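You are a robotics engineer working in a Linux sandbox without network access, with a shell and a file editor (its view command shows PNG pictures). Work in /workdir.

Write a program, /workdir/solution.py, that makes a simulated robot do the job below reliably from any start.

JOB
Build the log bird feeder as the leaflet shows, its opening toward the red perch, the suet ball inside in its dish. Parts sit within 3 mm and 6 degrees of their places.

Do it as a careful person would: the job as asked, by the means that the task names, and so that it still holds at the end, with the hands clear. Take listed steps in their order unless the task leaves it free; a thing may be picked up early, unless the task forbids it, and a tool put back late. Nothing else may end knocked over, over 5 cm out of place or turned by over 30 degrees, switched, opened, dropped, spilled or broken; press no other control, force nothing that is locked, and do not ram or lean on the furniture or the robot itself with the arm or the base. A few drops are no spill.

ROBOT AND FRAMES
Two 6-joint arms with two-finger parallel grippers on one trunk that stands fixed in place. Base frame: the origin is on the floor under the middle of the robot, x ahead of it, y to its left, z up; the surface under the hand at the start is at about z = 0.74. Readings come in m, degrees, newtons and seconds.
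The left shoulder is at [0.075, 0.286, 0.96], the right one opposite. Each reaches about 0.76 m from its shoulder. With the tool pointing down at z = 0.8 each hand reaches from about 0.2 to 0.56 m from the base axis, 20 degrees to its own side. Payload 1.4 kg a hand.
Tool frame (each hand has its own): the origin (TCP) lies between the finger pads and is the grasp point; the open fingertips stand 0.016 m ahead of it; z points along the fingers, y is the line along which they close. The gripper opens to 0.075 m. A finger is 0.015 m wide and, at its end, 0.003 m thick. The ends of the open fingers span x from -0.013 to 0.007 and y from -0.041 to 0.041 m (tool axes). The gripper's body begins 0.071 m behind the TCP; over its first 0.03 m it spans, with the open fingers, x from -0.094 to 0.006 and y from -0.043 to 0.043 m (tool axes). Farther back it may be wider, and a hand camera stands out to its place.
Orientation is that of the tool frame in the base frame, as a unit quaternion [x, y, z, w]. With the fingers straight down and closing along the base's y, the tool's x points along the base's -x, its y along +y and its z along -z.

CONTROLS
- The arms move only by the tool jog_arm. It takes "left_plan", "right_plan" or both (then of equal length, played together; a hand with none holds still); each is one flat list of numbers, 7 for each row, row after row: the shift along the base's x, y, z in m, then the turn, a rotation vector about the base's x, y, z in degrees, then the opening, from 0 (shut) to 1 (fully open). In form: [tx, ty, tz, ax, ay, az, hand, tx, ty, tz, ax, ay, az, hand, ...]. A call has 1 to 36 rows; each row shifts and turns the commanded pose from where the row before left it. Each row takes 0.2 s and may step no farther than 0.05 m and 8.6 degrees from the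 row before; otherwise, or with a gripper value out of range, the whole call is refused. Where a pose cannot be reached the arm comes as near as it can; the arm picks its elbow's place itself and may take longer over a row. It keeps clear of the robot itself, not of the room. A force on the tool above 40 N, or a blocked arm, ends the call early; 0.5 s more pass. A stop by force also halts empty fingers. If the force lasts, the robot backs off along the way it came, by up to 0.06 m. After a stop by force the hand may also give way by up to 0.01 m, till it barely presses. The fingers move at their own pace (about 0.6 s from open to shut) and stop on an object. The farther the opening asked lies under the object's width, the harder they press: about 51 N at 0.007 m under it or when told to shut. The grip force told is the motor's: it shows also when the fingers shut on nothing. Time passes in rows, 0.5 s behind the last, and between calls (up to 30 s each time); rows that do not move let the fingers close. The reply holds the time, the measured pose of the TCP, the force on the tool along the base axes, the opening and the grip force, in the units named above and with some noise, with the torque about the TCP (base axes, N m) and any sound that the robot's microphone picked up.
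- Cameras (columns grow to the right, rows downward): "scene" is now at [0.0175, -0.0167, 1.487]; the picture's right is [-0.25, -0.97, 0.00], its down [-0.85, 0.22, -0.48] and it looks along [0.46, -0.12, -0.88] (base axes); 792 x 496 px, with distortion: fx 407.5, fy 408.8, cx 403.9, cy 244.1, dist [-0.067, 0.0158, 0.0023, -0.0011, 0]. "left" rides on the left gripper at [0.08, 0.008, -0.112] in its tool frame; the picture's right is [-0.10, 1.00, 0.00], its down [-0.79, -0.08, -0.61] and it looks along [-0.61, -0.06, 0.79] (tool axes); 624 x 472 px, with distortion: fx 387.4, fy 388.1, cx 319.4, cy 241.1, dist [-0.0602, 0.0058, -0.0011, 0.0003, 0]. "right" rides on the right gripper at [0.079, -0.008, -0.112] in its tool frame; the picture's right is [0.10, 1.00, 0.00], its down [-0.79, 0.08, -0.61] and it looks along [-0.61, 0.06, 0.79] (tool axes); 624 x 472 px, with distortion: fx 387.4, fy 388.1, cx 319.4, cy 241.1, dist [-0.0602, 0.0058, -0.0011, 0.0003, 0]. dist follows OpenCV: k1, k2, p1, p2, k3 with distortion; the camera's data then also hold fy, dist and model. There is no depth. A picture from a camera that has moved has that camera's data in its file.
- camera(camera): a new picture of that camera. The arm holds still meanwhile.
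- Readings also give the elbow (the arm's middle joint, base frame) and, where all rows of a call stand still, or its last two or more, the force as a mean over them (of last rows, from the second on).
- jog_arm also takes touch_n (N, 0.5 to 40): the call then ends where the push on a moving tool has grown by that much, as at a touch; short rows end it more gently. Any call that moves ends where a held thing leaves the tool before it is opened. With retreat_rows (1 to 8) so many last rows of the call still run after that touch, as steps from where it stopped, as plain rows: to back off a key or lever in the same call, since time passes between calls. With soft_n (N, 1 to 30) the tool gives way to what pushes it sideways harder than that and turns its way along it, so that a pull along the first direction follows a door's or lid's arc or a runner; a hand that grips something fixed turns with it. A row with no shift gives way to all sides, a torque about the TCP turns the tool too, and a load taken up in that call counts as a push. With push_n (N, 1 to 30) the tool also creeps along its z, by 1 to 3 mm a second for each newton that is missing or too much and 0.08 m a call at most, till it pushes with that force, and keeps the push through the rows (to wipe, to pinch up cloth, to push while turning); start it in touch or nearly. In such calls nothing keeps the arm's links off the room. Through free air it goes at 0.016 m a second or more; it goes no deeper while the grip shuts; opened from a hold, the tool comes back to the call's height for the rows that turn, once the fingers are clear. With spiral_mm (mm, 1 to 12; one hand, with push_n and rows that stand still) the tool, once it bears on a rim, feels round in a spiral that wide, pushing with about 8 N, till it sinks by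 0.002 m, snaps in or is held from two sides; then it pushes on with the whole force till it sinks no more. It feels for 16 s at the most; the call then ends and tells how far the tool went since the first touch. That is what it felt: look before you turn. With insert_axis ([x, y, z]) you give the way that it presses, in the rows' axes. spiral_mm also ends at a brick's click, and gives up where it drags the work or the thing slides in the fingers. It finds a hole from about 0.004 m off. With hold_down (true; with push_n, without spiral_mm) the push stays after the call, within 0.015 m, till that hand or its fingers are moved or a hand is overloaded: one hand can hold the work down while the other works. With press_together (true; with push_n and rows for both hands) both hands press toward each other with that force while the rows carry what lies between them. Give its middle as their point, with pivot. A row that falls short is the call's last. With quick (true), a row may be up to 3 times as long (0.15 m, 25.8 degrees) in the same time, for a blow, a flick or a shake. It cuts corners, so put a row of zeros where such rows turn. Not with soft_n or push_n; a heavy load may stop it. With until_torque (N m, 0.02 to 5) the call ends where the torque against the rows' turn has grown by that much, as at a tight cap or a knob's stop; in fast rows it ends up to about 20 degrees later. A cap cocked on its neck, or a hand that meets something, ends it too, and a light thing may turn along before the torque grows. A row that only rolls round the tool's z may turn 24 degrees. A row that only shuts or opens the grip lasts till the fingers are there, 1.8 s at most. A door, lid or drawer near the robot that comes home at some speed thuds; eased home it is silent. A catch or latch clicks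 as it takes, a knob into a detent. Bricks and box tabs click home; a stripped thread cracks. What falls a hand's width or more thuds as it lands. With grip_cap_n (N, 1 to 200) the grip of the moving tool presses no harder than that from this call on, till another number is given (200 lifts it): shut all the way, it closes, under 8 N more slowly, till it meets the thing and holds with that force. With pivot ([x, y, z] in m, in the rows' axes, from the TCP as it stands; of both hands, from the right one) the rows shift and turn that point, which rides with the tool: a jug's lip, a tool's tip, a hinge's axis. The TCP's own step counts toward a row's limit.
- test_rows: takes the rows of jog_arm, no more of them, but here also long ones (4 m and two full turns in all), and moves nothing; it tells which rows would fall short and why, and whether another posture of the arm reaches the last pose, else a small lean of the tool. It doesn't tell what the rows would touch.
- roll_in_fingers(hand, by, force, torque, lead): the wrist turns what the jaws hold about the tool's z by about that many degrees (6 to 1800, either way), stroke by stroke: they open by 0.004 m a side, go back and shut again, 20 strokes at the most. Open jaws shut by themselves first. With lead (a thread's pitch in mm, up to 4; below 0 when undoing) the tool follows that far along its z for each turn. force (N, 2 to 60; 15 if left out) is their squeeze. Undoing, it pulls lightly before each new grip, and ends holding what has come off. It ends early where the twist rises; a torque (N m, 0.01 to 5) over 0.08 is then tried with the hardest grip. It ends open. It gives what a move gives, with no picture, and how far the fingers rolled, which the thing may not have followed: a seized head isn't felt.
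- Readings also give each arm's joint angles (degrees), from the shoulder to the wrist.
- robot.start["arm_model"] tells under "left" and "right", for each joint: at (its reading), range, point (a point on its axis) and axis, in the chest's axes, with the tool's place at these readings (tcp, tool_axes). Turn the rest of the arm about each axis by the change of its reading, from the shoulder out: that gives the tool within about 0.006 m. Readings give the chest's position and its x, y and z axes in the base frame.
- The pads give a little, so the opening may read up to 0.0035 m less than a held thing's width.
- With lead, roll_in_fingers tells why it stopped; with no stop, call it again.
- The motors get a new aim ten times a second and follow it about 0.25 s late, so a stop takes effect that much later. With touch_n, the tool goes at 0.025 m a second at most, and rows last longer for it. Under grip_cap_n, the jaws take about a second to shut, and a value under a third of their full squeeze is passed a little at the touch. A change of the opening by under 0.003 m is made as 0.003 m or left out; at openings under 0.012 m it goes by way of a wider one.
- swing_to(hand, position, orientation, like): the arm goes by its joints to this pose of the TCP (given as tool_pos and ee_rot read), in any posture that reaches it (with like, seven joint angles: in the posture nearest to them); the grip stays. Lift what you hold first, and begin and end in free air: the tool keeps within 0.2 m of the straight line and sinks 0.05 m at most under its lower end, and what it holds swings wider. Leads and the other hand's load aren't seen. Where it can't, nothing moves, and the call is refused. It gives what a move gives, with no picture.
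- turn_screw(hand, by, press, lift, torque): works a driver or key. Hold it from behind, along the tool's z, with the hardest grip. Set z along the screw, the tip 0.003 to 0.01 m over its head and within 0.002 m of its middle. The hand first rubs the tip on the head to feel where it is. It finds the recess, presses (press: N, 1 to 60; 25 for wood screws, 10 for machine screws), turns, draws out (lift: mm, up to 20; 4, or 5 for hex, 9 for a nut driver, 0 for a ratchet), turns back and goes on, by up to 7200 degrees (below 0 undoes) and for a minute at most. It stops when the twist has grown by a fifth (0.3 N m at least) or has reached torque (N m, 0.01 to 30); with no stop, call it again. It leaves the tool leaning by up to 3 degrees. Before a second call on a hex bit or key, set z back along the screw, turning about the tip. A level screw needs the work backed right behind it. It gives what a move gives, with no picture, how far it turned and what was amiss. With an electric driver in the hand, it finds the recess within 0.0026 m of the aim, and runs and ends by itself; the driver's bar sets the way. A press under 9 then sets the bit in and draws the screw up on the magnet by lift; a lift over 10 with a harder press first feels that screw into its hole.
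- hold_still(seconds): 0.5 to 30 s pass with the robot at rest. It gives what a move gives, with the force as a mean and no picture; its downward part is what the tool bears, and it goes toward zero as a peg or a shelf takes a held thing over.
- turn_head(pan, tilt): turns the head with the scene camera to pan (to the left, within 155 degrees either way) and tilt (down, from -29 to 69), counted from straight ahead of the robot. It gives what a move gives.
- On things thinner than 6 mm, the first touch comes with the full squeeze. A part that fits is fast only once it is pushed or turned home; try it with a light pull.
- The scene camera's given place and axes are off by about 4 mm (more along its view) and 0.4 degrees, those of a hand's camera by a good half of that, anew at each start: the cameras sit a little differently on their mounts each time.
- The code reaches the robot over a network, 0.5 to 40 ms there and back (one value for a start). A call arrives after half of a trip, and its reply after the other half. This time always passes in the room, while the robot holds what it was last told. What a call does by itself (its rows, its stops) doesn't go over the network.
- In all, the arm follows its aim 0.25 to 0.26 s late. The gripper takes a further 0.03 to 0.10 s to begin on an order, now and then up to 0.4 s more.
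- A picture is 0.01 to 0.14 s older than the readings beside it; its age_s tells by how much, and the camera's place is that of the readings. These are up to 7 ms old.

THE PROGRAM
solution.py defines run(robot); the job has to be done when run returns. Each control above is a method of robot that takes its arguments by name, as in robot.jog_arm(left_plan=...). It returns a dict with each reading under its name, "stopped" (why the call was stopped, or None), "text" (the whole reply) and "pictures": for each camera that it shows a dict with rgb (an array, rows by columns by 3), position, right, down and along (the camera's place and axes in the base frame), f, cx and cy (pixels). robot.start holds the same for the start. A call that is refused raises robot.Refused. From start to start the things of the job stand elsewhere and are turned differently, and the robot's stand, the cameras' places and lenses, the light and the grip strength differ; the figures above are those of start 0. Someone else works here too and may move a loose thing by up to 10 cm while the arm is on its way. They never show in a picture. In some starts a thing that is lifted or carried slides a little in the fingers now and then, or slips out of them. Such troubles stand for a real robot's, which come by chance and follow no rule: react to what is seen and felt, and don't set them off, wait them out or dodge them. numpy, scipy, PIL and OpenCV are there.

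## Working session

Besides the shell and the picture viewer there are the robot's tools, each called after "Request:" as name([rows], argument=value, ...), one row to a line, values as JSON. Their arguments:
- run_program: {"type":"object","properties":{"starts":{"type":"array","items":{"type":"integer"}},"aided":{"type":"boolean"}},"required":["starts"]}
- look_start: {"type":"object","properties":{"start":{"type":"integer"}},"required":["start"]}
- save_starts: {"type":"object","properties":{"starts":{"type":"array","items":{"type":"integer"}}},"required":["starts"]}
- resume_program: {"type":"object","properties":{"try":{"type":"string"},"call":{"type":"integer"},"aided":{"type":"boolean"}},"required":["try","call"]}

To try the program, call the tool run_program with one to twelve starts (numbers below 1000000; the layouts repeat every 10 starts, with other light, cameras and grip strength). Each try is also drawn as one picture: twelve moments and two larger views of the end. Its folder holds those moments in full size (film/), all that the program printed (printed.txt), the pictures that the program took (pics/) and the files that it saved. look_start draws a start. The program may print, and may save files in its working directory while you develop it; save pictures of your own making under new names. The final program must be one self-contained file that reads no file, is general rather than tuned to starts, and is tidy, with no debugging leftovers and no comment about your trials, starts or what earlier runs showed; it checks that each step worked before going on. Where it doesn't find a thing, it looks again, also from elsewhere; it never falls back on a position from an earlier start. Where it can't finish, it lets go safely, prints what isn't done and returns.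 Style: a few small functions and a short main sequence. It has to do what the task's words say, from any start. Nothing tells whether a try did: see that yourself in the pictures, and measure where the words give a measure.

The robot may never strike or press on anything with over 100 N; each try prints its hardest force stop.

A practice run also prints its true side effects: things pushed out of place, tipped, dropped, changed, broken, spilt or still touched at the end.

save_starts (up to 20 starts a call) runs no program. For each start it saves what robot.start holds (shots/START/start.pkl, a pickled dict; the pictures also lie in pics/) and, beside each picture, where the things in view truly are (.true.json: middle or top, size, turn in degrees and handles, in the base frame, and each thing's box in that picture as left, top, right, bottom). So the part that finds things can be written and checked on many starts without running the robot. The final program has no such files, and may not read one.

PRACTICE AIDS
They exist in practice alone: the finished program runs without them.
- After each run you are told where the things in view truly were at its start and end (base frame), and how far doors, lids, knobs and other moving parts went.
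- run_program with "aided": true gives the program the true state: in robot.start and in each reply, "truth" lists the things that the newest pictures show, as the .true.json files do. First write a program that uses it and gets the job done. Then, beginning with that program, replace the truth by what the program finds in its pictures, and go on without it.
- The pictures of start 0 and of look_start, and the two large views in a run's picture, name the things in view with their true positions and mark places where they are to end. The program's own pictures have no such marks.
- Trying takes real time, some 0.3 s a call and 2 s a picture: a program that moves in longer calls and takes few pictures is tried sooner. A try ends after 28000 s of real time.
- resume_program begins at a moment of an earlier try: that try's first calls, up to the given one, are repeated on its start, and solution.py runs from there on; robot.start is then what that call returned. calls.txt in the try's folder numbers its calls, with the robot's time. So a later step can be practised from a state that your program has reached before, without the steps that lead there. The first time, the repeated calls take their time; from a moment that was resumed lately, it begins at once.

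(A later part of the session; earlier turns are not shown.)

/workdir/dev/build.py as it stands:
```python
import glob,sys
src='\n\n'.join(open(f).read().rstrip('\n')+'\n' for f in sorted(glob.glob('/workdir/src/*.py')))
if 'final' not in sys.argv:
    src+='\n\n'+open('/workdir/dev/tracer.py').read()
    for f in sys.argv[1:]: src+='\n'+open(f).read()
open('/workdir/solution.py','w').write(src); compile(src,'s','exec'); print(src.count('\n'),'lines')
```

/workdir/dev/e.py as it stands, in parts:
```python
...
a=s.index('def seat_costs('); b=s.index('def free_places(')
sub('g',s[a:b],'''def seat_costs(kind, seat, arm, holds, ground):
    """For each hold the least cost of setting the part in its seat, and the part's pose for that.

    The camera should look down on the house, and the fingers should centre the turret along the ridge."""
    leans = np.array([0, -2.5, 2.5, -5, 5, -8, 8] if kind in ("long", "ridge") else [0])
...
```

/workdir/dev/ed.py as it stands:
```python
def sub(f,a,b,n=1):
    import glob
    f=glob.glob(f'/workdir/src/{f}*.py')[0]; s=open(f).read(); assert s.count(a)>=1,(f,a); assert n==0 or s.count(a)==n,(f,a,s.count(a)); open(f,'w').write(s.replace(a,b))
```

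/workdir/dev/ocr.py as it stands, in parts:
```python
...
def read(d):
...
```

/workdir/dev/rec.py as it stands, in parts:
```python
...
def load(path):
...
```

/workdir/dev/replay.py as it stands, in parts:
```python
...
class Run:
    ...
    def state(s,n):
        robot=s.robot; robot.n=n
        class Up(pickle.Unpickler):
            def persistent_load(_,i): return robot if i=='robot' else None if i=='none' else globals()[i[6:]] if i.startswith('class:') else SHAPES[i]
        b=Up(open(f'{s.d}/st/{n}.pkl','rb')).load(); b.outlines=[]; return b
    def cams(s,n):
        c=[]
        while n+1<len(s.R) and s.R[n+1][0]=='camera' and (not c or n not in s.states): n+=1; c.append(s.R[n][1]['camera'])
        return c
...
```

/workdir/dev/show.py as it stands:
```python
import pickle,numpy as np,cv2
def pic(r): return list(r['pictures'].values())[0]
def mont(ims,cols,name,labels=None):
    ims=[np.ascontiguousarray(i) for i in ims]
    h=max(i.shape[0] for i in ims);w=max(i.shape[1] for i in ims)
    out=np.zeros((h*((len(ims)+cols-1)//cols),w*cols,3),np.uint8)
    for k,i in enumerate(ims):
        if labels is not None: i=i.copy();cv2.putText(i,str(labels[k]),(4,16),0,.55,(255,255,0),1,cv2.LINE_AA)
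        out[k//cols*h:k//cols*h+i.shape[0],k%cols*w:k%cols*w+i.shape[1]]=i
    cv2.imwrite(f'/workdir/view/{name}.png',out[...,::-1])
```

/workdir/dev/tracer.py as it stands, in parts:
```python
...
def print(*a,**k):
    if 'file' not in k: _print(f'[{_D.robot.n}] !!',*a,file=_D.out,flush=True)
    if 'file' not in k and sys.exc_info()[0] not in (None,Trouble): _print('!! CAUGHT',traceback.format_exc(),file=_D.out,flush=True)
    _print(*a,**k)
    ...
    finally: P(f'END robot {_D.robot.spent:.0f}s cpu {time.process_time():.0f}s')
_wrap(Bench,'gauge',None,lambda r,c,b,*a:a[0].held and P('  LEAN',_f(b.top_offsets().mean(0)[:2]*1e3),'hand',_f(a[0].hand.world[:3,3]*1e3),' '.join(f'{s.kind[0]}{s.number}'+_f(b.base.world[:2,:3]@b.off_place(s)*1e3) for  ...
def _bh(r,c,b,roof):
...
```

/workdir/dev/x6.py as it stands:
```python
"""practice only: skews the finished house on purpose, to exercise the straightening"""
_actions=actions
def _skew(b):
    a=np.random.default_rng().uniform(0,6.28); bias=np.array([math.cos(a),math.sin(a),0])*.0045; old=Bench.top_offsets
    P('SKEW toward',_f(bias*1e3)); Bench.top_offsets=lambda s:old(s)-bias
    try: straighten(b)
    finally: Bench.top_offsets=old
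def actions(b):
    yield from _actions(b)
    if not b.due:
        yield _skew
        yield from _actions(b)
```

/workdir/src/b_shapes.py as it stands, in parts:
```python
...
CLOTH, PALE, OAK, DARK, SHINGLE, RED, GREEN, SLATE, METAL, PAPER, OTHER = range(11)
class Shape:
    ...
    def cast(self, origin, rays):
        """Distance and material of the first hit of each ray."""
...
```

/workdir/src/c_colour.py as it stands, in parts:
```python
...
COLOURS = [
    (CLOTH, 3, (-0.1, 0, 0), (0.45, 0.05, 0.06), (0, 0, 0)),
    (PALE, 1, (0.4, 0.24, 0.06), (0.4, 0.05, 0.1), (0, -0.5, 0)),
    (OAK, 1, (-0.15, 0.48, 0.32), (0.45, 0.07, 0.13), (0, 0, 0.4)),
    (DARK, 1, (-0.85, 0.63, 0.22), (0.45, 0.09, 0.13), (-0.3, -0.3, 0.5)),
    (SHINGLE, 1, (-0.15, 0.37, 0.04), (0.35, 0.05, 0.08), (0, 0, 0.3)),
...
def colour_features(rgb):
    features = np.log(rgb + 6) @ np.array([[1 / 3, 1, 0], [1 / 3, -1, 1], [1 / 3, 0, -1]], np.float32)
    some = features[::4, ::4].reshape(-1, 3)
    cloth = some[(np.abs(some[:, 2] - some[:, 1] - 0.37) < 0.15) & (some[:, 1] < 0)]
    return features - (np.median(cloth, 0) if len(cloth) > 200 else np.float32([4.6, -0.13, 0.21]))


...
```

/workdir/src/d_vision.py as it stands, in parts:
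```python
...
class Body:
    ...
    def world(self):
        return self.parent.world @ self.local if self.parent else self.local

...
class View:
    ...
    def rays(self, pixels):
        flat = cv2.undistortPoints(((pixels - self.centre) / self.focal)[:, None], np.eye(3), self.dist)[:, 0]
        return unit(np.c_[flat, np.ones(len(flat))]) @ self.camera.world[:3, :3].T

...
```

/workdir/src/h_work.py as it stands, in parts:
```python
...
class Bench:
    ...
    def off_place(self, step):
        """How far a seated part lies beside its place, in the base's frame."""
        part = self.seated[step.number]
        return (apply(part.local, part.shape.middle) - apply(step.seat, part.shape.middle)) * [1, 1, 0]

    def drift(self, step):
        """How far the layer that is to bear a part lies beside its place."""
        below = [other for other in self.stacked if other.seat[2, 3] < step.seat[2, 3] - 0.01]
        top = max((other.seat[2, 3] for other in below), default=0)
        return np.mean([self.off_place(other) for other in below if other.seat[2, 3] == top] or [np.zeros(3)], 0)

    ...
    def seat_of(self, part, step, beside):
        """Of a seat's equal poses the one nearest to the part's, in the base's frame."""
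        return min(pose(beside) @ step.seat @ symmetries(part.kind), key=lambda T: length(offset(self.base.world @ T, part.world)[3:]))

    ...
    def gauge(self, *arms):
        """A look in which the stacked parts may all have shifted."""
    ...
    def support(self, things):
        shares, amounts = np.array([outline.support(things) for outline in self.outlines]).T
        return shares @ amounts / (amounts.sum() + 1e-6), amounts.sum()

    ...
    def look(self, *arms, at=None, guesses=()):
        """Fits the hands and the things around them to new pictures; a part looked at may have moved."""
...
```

View /workdir/view/a.png

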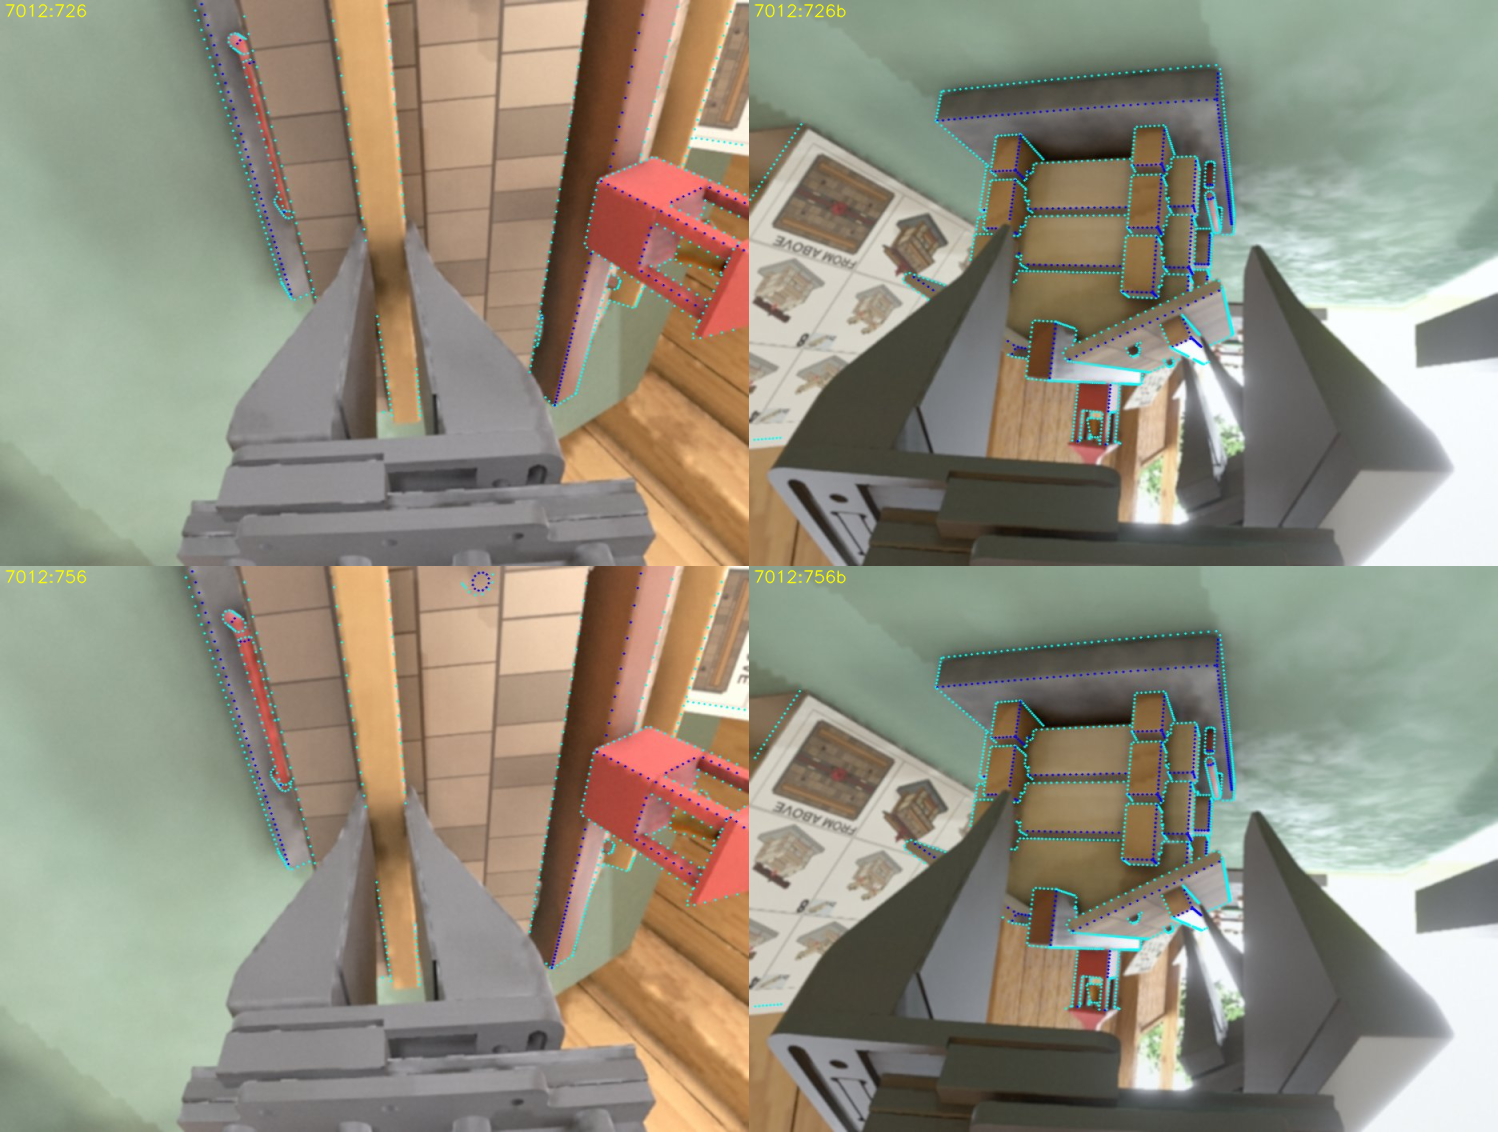

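```bash
cd /workdir/runs; for d in 029_* 033_*; do echo "$d $(grep -B1 'HOUSE' $d/out.txt | grep -o 'look [lr]* sup[./0-9]*' | awk '{split(substr($3,4),a,"/"); if($2=="rl") printf "%s ", a[1]; else printf "%s ", a[2]}') | $(grep -B1 'HOUSE' $d/out.txt | grep -o 'look [lr]* sup[./0-9]*' | awk '{split(substr($3,4),a,"/"); if($2=="lr") printf "%s ", a[1]; else printf "%s ", a[2]}' | cut -c37-)"; done
```

```text
029_start6000 .56 .53 .51 .53 .53 .48 .47 .45 .45 .42 .44 .45 .43 .40 .35  | .55 .55 .55 .54 .53 .47 
029_start6001 .56 .54 .57 .54 .54 .50 .50 .50 .45 .40 .46 .45 .46 .43 .43  | .56 .54 .60 .57 .54 .53 
029_start6002 .50 .49 .48 .48 .47 .48 .43 .43 .44 .43 .42 .41 .40 .36 .36  | .56 .55 .54 .52 .49 .47 
029_start6003 .52 .49 .50 .50 .48 .48 .44 .45 .46 .42 .44 .44 .44 .43 .39  | .58 .61 .60 .60 .58 .53 
029_start6004 .56 .54 .52 .54 .55 .52 .49 .48 .49 .44 .44 .43 .40 .39 .35  | .61 .56 .53 .54 .50 .48 
029_start6005 .56 .55 .53 .55 .53 .50 .49 .45 .49 .44 .44 .44 .44 .39 .36  | .54 .52 .49 .57 .47 .44 
029_start6006 .57 .55 .55 .55 .56 .53 .47 .44 .46 .40 .44 .44 .42 .38 .41  | .59 .59 .59 .59 .54 .54 
029_start6007 .58 .55 .55 .56 .55 .52 .51 .49 .51 .45 .47 .48 .47 .40 .38  | .56 .58 .55 .56 .52 .50 
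029_start6008 .57 .56 .55 .54 .56 .53 .50 .49 .48 .49 .45 .45 .42 .35 .37  | .60 .62 .60 .61 .54 .55 
029_start6009 .60 .57 .55 .56 .57 .53 .51 .50 .51 .50 .48 .48 .48 .45 .40  | .61 .59 .58 .57 .56 .54 
029_start6012 .56 .53 .53 .54 .52 .52 .46 .48 .46 .45 .43 .43 .42 .38 .37  | .57 .57 .58 .57 .52 .50 
029_start6013 .58 .56 .55 .55 .55 .49 .45 .43 .48 .44 .44 .42 .39 .37 .36  | .57 .55 .56 .55 .53 .47 
033_start7000 .55 .56 .51 .54 .54 .47 .47 .44 .48 .41 .43 .43 .43 .36 .36 .40 .40  | .58 .58 .58 .58 .49 .52 .50 .52 
033_start7001 .53 .54 .52 .55 .53 .53 .52 .50 .49 .45 .43 .44 .43 .41 .43 .43 .37 .40 .41  | .61 .60 .58 .57 .53 .53 .54 .48 .53 .52 
033_start7002 .56 .51 .51 .51 .52 .50 .47 .48 .47 .46 .43 .44 .40 .35 .36 .38 .35 .37  | .60 .59 .60 .57 .52 .55 .51 .49 .52 
033_start7003 .53 .52 .51 .51 .46 .47 .45 .44 .46 .44 .44 .44 .43 .37 .40 .38 .42 .39  | .58 .59 .58 .57 .51 .51 .47 .50 .50 
033_start7004 .57 .54 .54 .55 .55 .53 .50 .51 .48 .45 .46 .46 .45 .44 .40 .40 .37 .40 .42  | .58 .55 .58 .57 .56 .53 .55 .50 .53 .53 
033_start7005 .56 .54 .54 .54 .53 .50 .48 .46 .49 .45 .44 .43 .42 .39 .43 .39 .40 .41  | .59 .56 .55 .55 .53 .54 .53 .52 .51 
033_start7006  | 
033_start7007 .56 .57 .56 .57 .57 .55 .51 .50 .51 .47 .48 .49 .45 .39 .42 .42 .43  | .61 .59 .57 .59 .52 .54 .54 .54 
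033_start7008 .52 .50 .53 .50 .52 .46 .47 .43 .44 .45 .42 .42 .37 .37 .37 .33 .39 .38  | .51 .48 .52 .52 .49 .51 .44 .47 .49 
033_start7009 .58 .55 .55 .54 .54 .52 .50 .46 .48 .48 .45 .45 .45 .43 .39 .40 .42 .43 .43 .40  | .62 .60 .60 .59 .57 .54 .53 .53 .52 .54 .52 
033_start7012 .54 .54 .53 .53 .50 .51 .46 .45 .41 .42 .41 .40 .38 .37 .32 .33 .33 .35 .36  | .59 .54 .59 .57 .52 .51 .51 .48 .51 .50 
033_start7015 .57 .54 .51 .52 .52 .50 .50 .43 .48 .46 .45 .42 .42 .39 .39 .39 .42 .41  | .54 .51 .51 .49 .46 .46 .48 .50 .48 
```

```bash
cd /workdir; cat src/d_vision.py
```

```text
# ---------------------------------------------------------------- fitting shapes to pictures

# In pixels: the error of one edge point, and the error that all points of an edge share.
POINT_NOISE, EDGE_NOISE = 0.35, 0.3


class Body:
    """A frame that may hang on a parent frame and may have a shape."""

    def __init__(self, local, kind=None, parent=None):
        self.local, self.kind, self.shape, self.parent = local, kind, SHAPES.get(kind), parent
        self.prior, self.inspected = None, False

    @property
    def world(self):
        return self.parent.world @ self.local if self.parent else self.local

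    @property
    def middle(self):
        return apply(self.world, self.shape.middle)

    def chain(self):
        return [self] + (self.parent.chain() if self.parent else [])

    def attach(self, parent):
        self.local, self.parent = inverse(parent.world) @ self.world if parent else self.world, parent


class View:
    """A picture with its lens, the frame of its camera and the likely material of each pixel."""

    def __init__(self, picture, camera):
        self.camera = camera
        self.focal = np.array([picture["f"], picture.get("fy", picture["f"])])
        self.centre = np.array([picture["cx"], picture["cy"]])
        self.dist = np.array(picture.get("dist", np.zeros(5)), float)
        self.rgb = cv2.GaussianBlur(np.asarray(picture["rgb"], np.float32), (0, 0), 0.6)
        self.size = np.array(self.rgb.shape[1::-1])
        self.chances = material_chances(self.rgb)

    def pixels(self, seen):
        """Pixels of points that are given in the camera's axes."""
        depth = np.maximum(seen[..., 2], 0.01)
        x, y = np.clip(seen[..., 0] / depth, -1.8, 1.8), np.clip(seen[..., 1] / depth, -1.8, 1.8)
        k1, k2, p1, p2, k3 = self.dist
        r2 = x * x + y * y
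        gain = 1 + r2 * (k1 + r2 * (k2 + r2 * k3))
        return np.stack([x * gain + 2 * p1 * x * y + p2 * (r2 + 2 * x * x),
                         y * gain + 2 * p2 * x * y + p1 * (r2 + 2 * y * y)], -1) * self.focal + self.centre

    def project(self, points):
        return self.pixels(apply(inverse(self.camera.world), points))

    def rays(self, pixels):
        flat = cv2.undistortPoints(((pixels - self.centre) / self.focal)[:, None], np.eye(3), self.dist)[:, 0]
        return unit(np.c_[flat, np.ones(len(flat))]) @ self.camera.world[:3, :3].T

    def holds(self, pixels, margin=3):
        return ((pixels > margin) & (pixels < self.size - 1 - margin)).all(-1)

    def likeness(self, pixels, material, lenience):
        """The chance that pixels show a material; anything else but cloth counts by that lenience."""
        u, v = (np.clip(pixels[..., i] + 0.5, 0, self.size[i] - 1).astype(int) for i in (0, 1))
        own = self.chances[v, u, material]
        return own + lenience * (material != CLOTH) * (1 - self.chances[v, u, CLOTH] - own)

    def bareness(self, body):
        """The share of a body's surface in whose place the picture shows the cloth."""
        pixels = self.project(apply(body.world, body.shape.spots - 2 * MM * body.shape.spot_normals))
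        return (self.likeness(pixels, CLOTH, 0) * self.holds(pixels)).mean()

    def cast(self, rays, bodies):
        """Distance, material and index of the body (-1: the table) that each ray meets first."""
        eye = self.camera.world[:3, 3]
        distance = (TABLE_Z - eye[2]) / np.minimum(rays[:, 2], -1e-3)
        material, owner = np.full(len(rays), CLOTH), np.full(len(rays), -1)
        for i, body in enumerate(bodies):
            T = body.world
            d, m = body.shape.cast((eye - T[:3, 3]) @ T[:3, :3], rays @ T[:3, :3])
            hit = d < distance
            distance[hit], material[hit], owner[hit] = d[hit], m[hit], i
        return distance, material, owner


class Outline:
    """The edge points of some bodies that a view should show, with the material on either side."""

    def __init__(self, view, bodies, screens=()):
        self.view, self.bodies = view, list(bodies)
        eye = view.camera.world[:3, 3]
        rows = np.vstack([self.facing(view, body, i) for i, body in enumerate(bodies)])
        self.keep(rows)
        points, along = self.placed()
        rays, far = unit(points - eye), length(points - eye)
        out = unit(np.cross(along, rays)) / view.focal[0]
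        probes = np.vstack([rays + 0.3 * out, rays - 2 * out, rays + 2 * out])
        distance, material, owner = (a.reshape(3, -1) for a in view.cast(probes, [*bodies, *screens]))
        free = distance > far - 2 * MM - 6 * far / view.focal[0]
        clear = free[0] & free[2] & (material[1] == self.inner)
        clear &= np.where(self.rim, free[1] | (owner[1] == self.owner), free[1] & (material[2] == self.inner))
        self.keep(rows[clear])
        self.outer, self.slack = material[2][clear], 1.1 + 0.3 * MM * view.focal[0] / far[clear]

    @staticmethod
    def facing(view, body, index):
        s, T = body.shape, body.world
        rays = unit(s.points - apply(inverse(T), view.camera.world[:3, 3]))
        front_a, front_b = (rays * s.face_a).sum(1) < 0, (rays * s.face_b).sum(1) < 0
        bend, rim = (s.face_a * s.face_b).sum(1), front_a != front_b
        corner, out = s.face_a + s.face_b, unit(np.cross(s.along, rays))
        sign = np.where((out * corner).sum(1) < 0, -1, 1)[:, None]
        rounded = np.where(rim[:, None], out * sign, unit(corner)) - corner / (1 + bend[:, None])
        use = np.where(rim, s.radius >= 0, front_a & (bend < 0.7)) & view.holds(view.project(apply(T, s.points)))
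        apart = s.face_a - s.face_b
        brighter = np.sign((apart * out * sign).sum(1) * s.radius) * (apart @ T[2, :3]) * ~rim
        return np.c_[s.points + s.radius[:, None] * rounded, s.along * sign * np.linalg.det(T), s.spacing, s.material, rim,
                     np.full(len(rim), index), brighter, s.fellows][use]

    def keep(self, rows):
        self.points, self.along, (self.spacing, self.brighter, self.fellows) = rows[:, :3], rows[:, 3:6], rows[:, [6, 10, 11]].T
        self.inner, self.rim, self.owner = rows[:, 7].astype(int), rows[:, 8] > 0, rows[:, 9].astype(int)

    def placed(self):
        T = np.array([b.world for b in self.bodies])[self.owner]
        return (np.einsum("nij,nj->ni", T[:, :3, :3], self.points) + T[:, :3, 3],
                np.einsum("nij,nj->ni", T[:, :3, :3], self.along))

    def search(self, reach):
        """Looks across each edge point, up to reach pixels, for the picture's edge."""
        view, (points, along) = self.view, self.placed()
        at = view.project(points)
        run = view.project(points + along * self.spacing[:, None]) - at
        tangent = unit(run)
        self.normal = np.c_[tangent[:, 1], -tangent[:, 0]]
        steps = np.arange(-reach - 3, reach + 4)
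        line = at[:, None] + steps[:, None] * self.normal[:, None]
        if not len(at):
            self.found, self.weight, self.extent = at, np.zeros(0), np.zeros(0)
            return
        colour = sum(cv2.remap(view.rgb, (line + k * tangent[:, None]).astype(np.float32), None, cv2.INTER_LINEAR,
                               borderMode=cv2.BORDER_REPLICATE) for k in (-1, 0, 1)) / 3
        slope = length(colour[:, 2:] - colour[:, :-2])
        before, here, after = slope[:, 1:-3], slope[:, 2:-2], slope[:, 3:-1]
        own = view.likeness(line, self.inner[:, None], 0.75 * (self.outer == CLOTH)[:, None])
        inside, outside = np.maximum(own[:, :-6], own[:, 1:-5]), np.minimum(own[:, 6:], own[:, 5:-1])
        border, glossy = (self.inner != self.outer)[:, None], (self.inner == GREEN)[:, None]
        fitting = (0.1 + inside) * (0.1 + np.where(border, 1 - outside, outside)) / 1.21
        fitting = np.where(glossy & ~border, np.maximum(inside, outside), fitting)
        rise = np.sign((colour[:, 4:-2] - colour[:, 2:-4]).sum(2))
        fitting *= np.where(rise * (self.brighter[:, None] - (glossy & ~border & self.rim[:, None])) < -0.5, 0.25, 1)
        quality = here ** 2 / (here ** 2 + 14 ** 2) * fitting * (here >= before) * (here > after)
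        rows = np.arange(len(at))
        best = (quality * here ** 0.5 * np.exp(-(steps[3:-3] / (reach + 1)) ** 2)).argmax(1)
        a, b, c = before[rows, best], here[rows, best], after[rows, best]
        fine = np.clip((c - a) / (2 * (2 * b - a - c) + 1e-6), -0.5, 0.5)
        bloom = 0.17 * np.log((colour[rows, best + 1].sum(1) + 10) / (colour[rows, best + 5].sum(1) + 10))
        self.found = at + (best - reach + fine - bloom)[:, None] * self.normal
        self.extent = np.minimum(length(run) / 6, 1) * np.where(border | glossy, 1, 0.4)[:, 0]
        self.weight = quality[rows, best] * self.extent

    def misses(self):
        return ((self.found - self.view.project(self.placed()[0])) * self.normal).sum(1)

    def jacobian(self, free):
        """How each edge point moves across its edge, in pixels, with the steps of the free bodies."""
        view, points = self.view, self.placed()[0]
        at = view.project(points)
        pull = np.stack([((view.project(points + e) - at) * self.normal).sum(1) for e in np.eye(3) * 1e-5], 1) / 1e-5
        blocks = []
        for body in free:
            T = body.world
            sign = np.array([int(body in b.chain()) for b in self.bodies])[self.owner] - (body in view.camera.chain())
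            local = pull @ T[:3, :3] * sign[:, None]
            blocks += [local, np.cross((points - T[:3, 3]) @ T[:3, :3], local)]
        return np.hstack(blocks)

    def support(self, bodies):
        """The share of these bodies' edges that the picture bears out, and how much edge there is."""
        mine = np.isin(self.owner, [i for i, b in enumerate(self.bodies) if b in bodies])
        amount = self.extent[mine].sum()
        return (self.weight * (np.abs(self.misses()) < self.slack))[mine].sum() / (amount + 1e-6), amount


def fit(views, bodies, priors, reaches=(6, 3, 2), screens=()):
    """Moves the frames in priors {body: (local pose, covariance)} until the bodies' edges match the views."""
    free = list(priors)
    stiffness = block_diag(*[np.linalg.inv(priors[b][1]) for b in free])
    for reach in reaches:
        outlines = [Outline(view, bodies, screens) for view in views]
        for scale in (reach / 2, reach / 3):
            for outline in outlines:
                outline.search(reach)
            J = np.vstack([o.jacobian(free) for o in outlines])
            miss = np.concatenate([o.misses() for o in outlines])
            trust = np.concatenate([o.weight / (POINT_NOISE ** 2 + EDGE_NOISE ** 2 * o.fellows * o.extent) for o in outlines])
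            strain = np.concatenate([offset(priors[b][0], b.local) for b in free])
            step = np.zeros(len(strain))
            for _ in range(5):
                weighted = J.T * (trust / (1 + ((miss - J @ step) / scale) ** 2))
                information = weighted @ J + stiffness
                step = np.linalg.solve(information, weighted @ miss - stiffness @ strain)
            for body, part in zip(free, step.reshape(-1, 6)):
                body.local = body.local @ nudge(part)
    doubt = np.linalg.inv(information)
    return outlines, {b: doubt[6 * i:6 * i + 6, 6 * i:6 * i + 6] for i, b in enumerate(free)}


def align_roughly(view, bodies, mover, covariance, screens=()):
    """Searches widely for the step of one frame that lays the bodies' surfaces on pixels of their materials."""
    dice = np.random.default_rng(0)
    grid = np.mgrid[-60:view.size[0] + 60:7, -60:view.size[1]:7].reshape(2, -1).T.astype(float)
    rays = view.rays(grid)
    distance, material, owner = view.cast(rays, bodies)
    layout = material.reshape(len(np.unique(grid[:, 0])), -1).astype(np.uint8)
    close = cv2.morphologyEx(layout, cv2.MORPH_GRADIENT, np.ones((7, 7))).ravel() > 0
    hidden = view.cast(rays, screens)[0] < distance
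    use = dice.permutation(np.flatnonzero(close & (distance < 1)))[:500]
    if len(use) < 20:
        return
    depth = np.where(owner < 0, 9, distance).reshape(layout.shape).astype(np.float32)
    depth = np.where(owner < 0, cv2.erode(depth, np.ones((9, 9))).ravel(), distance)
    points = view.camera.world[:3, 3] + rays[use] * depth[use, None]
    T, sign = mover.world, -1 if mover in view.camera.chain() else 1
    at = view.project(points)
    flow = np.array([view.project(apply(T @ nudge(sign * e) @ inverse(T), points)) - at for e in np.eye(6) * 1e-4])
    hidden = cv2.dilate(hidden.reshape(layout.shape).astype(np.uint8), np.ones((2, 2))) > 0
    root = np.linalg.cholesky(covariance)
    best, cloud = np.zeros((1, 6)), np.eye(6) * 1.3 ** 2
    for count in (2500, 900, 600, 500, 400, 400):
        tries = np.vstack([best, best[dice.integers(len(best), size=count)]
                           + dice.multivariate_normal(np.zeros(6), cloud, count)])
        pixels = (at + np.tensordot(tries @ root.T, flow, 1) / 1e-4).astype(np.float32)
        u, v = (np.clip((pixels[..., i] + 63.5) / 7, 0, layout.shape[i] - 1).astype(int) for i in (0, 1))
        gain = np.where(view.holds(pixels) & ~hidden[u, v], np.log(0.1 + view.likeness(pixels, material[use], 0.4)), -0.6)
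        best = tries[np.argsort((tries ** 2).sum(1) * 1.5 - gain.sum(1))[:25]]
        cloud = np.cov(best.T) * 0.5 + np.eye(6) * 1e-4
    mover.local = mover.local @ nudge(root @ best[0])


def refit(views, part, mover, covariance, screens, guesses=()):
    """Searches widely for a pose of one part that matches the views clearly better, and tells whether there is one."""
    def rated(start, reaches=(12, 5, 3, 2), freedom=1):
        mover.local = start
        outlines, _ = fit(views, [part], {mover: (first, covariance * freedom)}, reaches, screens)
        step, matched = offset(first, mover.local), sum((share - 0.1) * amount for share, amount in (o.support([part]) for o in outlines))
        return matched - step @ np.linalg.solve(covariance, step) / 2, mover.local

    first = mover.local
    to_beat = rated(first, (2,), 1e-4)[0]
    align_roughly(views[-1], [part], mover, covariance, screens)
    results = [rated(start) for start in (mover.local, first, *guesses)]
    mover.local = max(results, key=itemgetter(0))[1]
    within, slides = inverse(mover.world) @ part.world, np.outer([4, 9, 15, 22, 30], [-MM, MM]).ravel()
    results += [rated(start) for start in mover.local @ within @ shift(slides[np.abs(slides) < part.shape.high[0]]) @ inverse(within)]
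    score, best = max(results, key=itemgetter(0))
    mover.local = best if score > 1.1 * to_beat + 1.5 else first
    return mover.local is best
```

```bash
cd /workdir/dev; export OMP_NUM_THREADS=1; cat > a_.py <<'E'
from replay import *
import re,sys
name=sys.argv[1]
r=Run(name); txt=open(r.d+'/out.txt').read()
ns=[int(m[1]) for m in re.finditer(r'\[(\d+) \d+s\] HOUSE',txt)]
out=[]
for n in [ns[i] for i in (5,8,10,12,14)]:
    b=r.state(n-2); cams=r.cams(n-2); arms=[[a for a in b.arms if a.side==c][0] for c in cams]; b.look(*arms)
    for c,o in zip(cams,b.outlines):
        v=o.view; px=np.mgrid[:v.size[0]:2,:v.size[1]:2].T
        d,m,ow=(a.reshape(px.shape[:2]) for a in v.cast(v.rays(px.reshape(-1,2).astype(float)),[b.base,*b.seated.values()]+b.limbs))
        f=colour_features(v.rgb)[::2,::2]; ch=v.chances[::2,::2]
        for mat in (PALE,OAK,DARK,SHINGLE,SLATE,RED):
            k=cv2.erode((m==mat).astype(np.uint8),np.ones((5,5)))>0
            if k.any(): out.append((name,n,c,mat,f[k][::3],ch[k][::3]))
pickle.dump(out,open(f'/workdir/cache/col_{name}.pkl','wb'))
E
for s in 33_7000 33_7001 33_7002 33_7003 33_7005 33_7008 33_7009 33_7012 29_6004 29_6006 29_6007; do python a_.py $s; done
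cat > b_.py <<'E'
from lib import *
D=sum((pickle.load(open(f,'rb')) for f in glob.glob('/workdir/cache/col_*.pkl')),[])
names={PALE:'pale',OAK:'oak',DARK:'dark',SHINGLE:'shingle',SLATE:'slate',RED:'red'}
print('order',CLOTH,PALE,OAK,DARK,SHINGLE,RED,GREEN,SLATE,METAL,PAPER,OTHER)
ims=[]
cols={PALE:(255,255,120),OAK:(255,130,0),DARK:(200,0,200),SHINGLE:(0,200,255),SLATE:(150,150,150),RED:(255,0,0)}
for c in ('left','right'):
    A=[np.zeros((400,500,3),np.uint8) for _ in range(3)]
    pts=[]
    for m in names:
        F=np.vstack([d[4] for d in D if d[2]==c and d[3]==m]); C=np.vstack([d[5] for d in D if d[2]==c and d[3]==m])
        print(c,names[m],len(F),F.mean(0),F.std(0),np.corrcoef(F.T)[[0,0,1],[1,2,2]],'chance',C.mean(0))
        pts+=[(f,m) for f in F[np.random.permutation(len(F))[:2500]]]
    for i in np.random.permutation(len(pts)):
        f,m=pts[i]
        for im,(x,y) in zip(A,((f[1]*400+50,300-f[2]*300),(f[0]*150+320,350-f[1]*350),(f[0]*150+320,300-f[2]*300))):
            if 0<=x<500 and 0<=y<400: im[int(y),int(x)]=cols[m]
    ims+=A
mont(ims,3,'a',['L rg/gb','L b/rg','L b/gb','R rg/gb','R b/rg','R b/gb'])
E
python b_.py
```

```text
order 0 1 2 3 4 5 6 7 8 9 10
left pale 45941 [0.25 0.26 0.02] [0.32 0.05 0.07] [-0.69 -0.64  0.84] chance [0.01 0.73 0.02 0.   0.17 0.   0.   0.03 0.02 0.75 0.02]
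left oak 33742 [-0.18  0.49  0.38] [0.28 0.05 0.05] [-0.57 -0.46  0.63] chance [0.   0.01 0.92 0.03 0.01 0.   0.   0.   0.   0.01 0.02]
left dark 5535 [-0.79  0.7   0.31] [0.29 0.07 0.13] [-0.62 -0.81  0.87] chance [0.   0.   0.02 0.92 0.01 0.02 0.   0.   0.   0.   0.03]
left shingle 10076 [-0.01  0.36  0.07] [0.17 0.03 0.02] [-0.51 -0.34  0.29] chance [0.   0.08 0.04 0.01 0.85 0.   0.   0.   0.01 0.08 0.01]
left slate 48349 [-0.31  0.17 -0.16] [0.25 0.03 0.02] [-0.16 -0.33  0.4 ] chance [0.01 0.   0.   0.   0.   0.   0.   0.83 0.14 0.   0.01]
left red 465 [-0.69  1.25 -0.  ] [0.2  0.09 0.07] [-0.18 -0.4   0.02] chance [0.   0.   0.   0.01 0.   0.99 0.   0.   0.   0.   0.01]
right pale 43846 [-0.31  0.42  0.28] [0.4  0.1  0.16] [-0.88 -0.85  0.92] chance [0.   0.16 0.66 0.04 0.1  0.   0.   0.01 0.01 0.16 0.03]
right oak 37019 [-0.46  0.55  0.47] [0.42 0.1  0.16] [-0.87 -0.84  0.93] chance [0.   0.01 0.75 0.14 0.03 0.   0.   0.   0.   0.01 0.06]
right dark 5936 [-0.8   0.65  0.22] [0.36 0.09 0.14] [-0.76 -0.84  0.91] chance [0.   0.   0.03 0.87 0.05 0.02 0.   0.   0.   0.   0.02]
right shingle 10811 [-0.1   0.35  0.07] [0.25 0.03 0.05] [-0.84 -0.63  0.75] chance [0.   0.11 0.07 0.01 0.77 0.   0.   0.01 0.02 0.11 0.01]
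right slate 47743 [-0.63  0.24 -0.06] [0.37 0.06 0.1 ] [-0.89 -0.86  0.84] chance [0.01 0.01 0.02 0.01 0.08 0.   0.   0.5  0.33 0.01 0.03]
right red 467 [-0.87  1.23  0.1 ] [0.34 0.2  0.15] [-0.86 -0.92  0.89] chance [0.   0.   0.   0.   0.   0.96 0.   0.   0.   0.   0.03]
```

View /workdir/view/a.png

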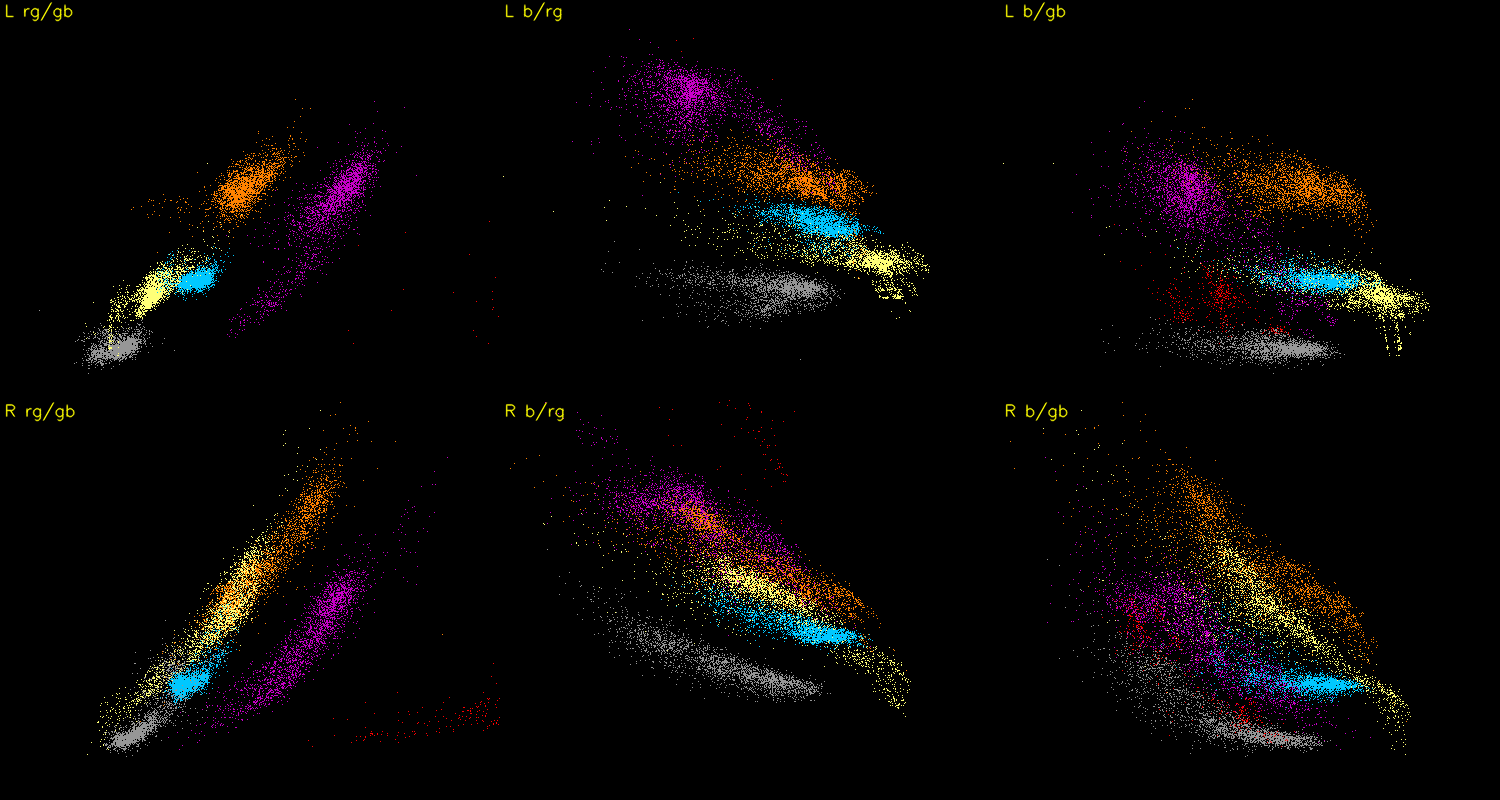

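```bash
cd /workdir/dev; export OMP_NUM_THREADS=1; (python ocr.py 29; python ocr.py 33) > ../cache/ocr.txt 2>&1; cat > a_.py <<'E'
from replay import *
import re,sys
name=sys.argv[1]
line=[l for l in open('/workdir/cache/ocr.txt') if l.startswith(name)][0]
truth={int(m[1]):np.array([int(m[2]),int(m[3])]) for m in re.finditer(r' [a-z](\d+)\((-?\d+),(-?\d+)',line)}
truth={k:v for k,v in truth.items() if np.abs(v).max()<6}
r=Run(name); txt=open(r.d+'/out.txt').read()
n=[int(m[1]) for m in re.finditer(r'\[(\d+) \d+s\] HOUSE',txt)][-1]
base=list(COLOURS); out=[]
for w in (0,.4,1):
    COLOURS[:]=base+([(PALE,w,(-0.42,0.45,0.33),(0.28,0.07,0.12),(-0.75,-0.7,0.85)),(OAK,w,(-0.8,0.64,0.6),(0.28,0.07,0.12),(-0.7,-0.7,0.85)),(SLATE,w,(-1,0.3,0.03),(0.3,0.06,0.1),(-0.7,-0.7,0.7))] if w else [])
    b=r.state(n-2); cams=r.cams(n-2); arms=[[a for a in b.arms if a.side==c][0] for c in cams]
    for s in b.stacked:
        p=b.seated[s.number]; p.local=b.seat_of(p,s,np.zeros(3)); p.prior=p.local,p.prior[1]
    b.gauge(*arms)
    e={s.number:b.base.world[:2,:3]@b.off_place(s)*1e3-truth[s.number] for s in b.stacked if s.number in truth}
    slack={s.number:(b.off_place(s)-b.drift(s))[:2]*1e3 for s in b.stacked}
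    out.append((w,e,slack,{c:o.support(b.things)[0] for c,o in zip(cams,b.outlines)}))
pickle.dump(out,open(f'/workdir/cache/sh_{name}.pkl','wb'))
E
for s in $(cut -d' ' -f1 ../cache/ocr.txt | grep -v 7006); do python a_.py $s; done
cat > b_.py <<'E'
from lib import *
D=[pickle.load(open(f,'rb')) for f in sorted(glob.glob('/workdir/cache/sh_*.pkl'))]
for i in range(3):
    E=np.array([e for d in D for e in d[i][1].values()]); S=np.array([e for d in D for e in d[i][2].values()])
    print(D[0][i][0],'bias',E.mean(0),'sd',E.std(0),'>1.5:',(np.abs(E)>1.5).sum(0),len(E),'slack>2:',(np.abs(S)>2).sum(0),'sup',[np.mean([d[i][3][c] for d in D]).round(2) for c in ('left','right')])
E
python b_.py
```

```text
0 bias [ 0.18 -0.02] sd [0.63 0.62] >1.5: [7 5] 222 slack>2: [5 2] sup [np.float64(0.51), np.float64(0.39)]
0.4 bias [0.18 0.1 ] sd [0.58 0.58] >1.5: [4 4] 222 slack>2: [2 0] sup [np.float64(0.47), np.float64(0.43)]
1 bias [0.17 0.14] sd [0.65 0.6 ] >1.5: [4 5] 222 slack>2: [2 1] sup [np.float64(0.45), np.float64(0.44)]
```

```bash
cd /workdir/dev; export OMP_NUM_THREADS=1; cat > b_.py <<'E'
from ed import sub
sub('h','''    for ridge in [part for part in bench.seated.values() if part.kind == "ridge"]:
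        if bench.outlines[-1].support([ridge])[0] < 0.45:
''','''    from_aside, house = bench.outlines[-1], list(bench.seated.values())
    for ridge in [part for part in house if part.kind == "ridge"]:
        if from_aside.support([ridge])[0] < min(0.45, 0.9 * from_aside.support(house)[0]):
''')
E
python b_.py; sed -i 's/b.top_offsets().mean(0)/b.lean()/g' tracer.py; sed -i 's/top_offsets().mean(0)/lean()/g' x6.py; cat > a_.py <<'E'
from replay import *
import re,sys
name=sys.argv[1]; r=Run(name)
for n in map(int,sys.argv[2:]):
    b=r.state(n-2); cams=r.cams(n-2); arms=[[a for a in b.arms if a.side==c][0] for c in cams]; b.look(*arms)
    o=b.outlines[-1]; print(name,n,cams,np.round(o.support([b.seated[13]]),2),np.round(o.support(list(b.seated.values())),2))
E
python a_.py 33_7012 784 702 ; python a_.py 33_7009 776; grep -l "may have tipped" ../runs/*/out.txt; python build.py; df -h /workdir | tail -1
```

```text
33_7012 784 ['left', 'right'] [ 0.28 35.18] [  0.26 287.96]
33_7012 702 ['left', 'right'] [ 0.56 44.75] [  0.5  333.51]
33_7009 776 ['right', 'left'] [ 0.47 32.4 ] [  0.42 254.54]
../runs/033_start7012/out.txt
2170 lines
/dev/vda        252G   36G   47G  44% /
```

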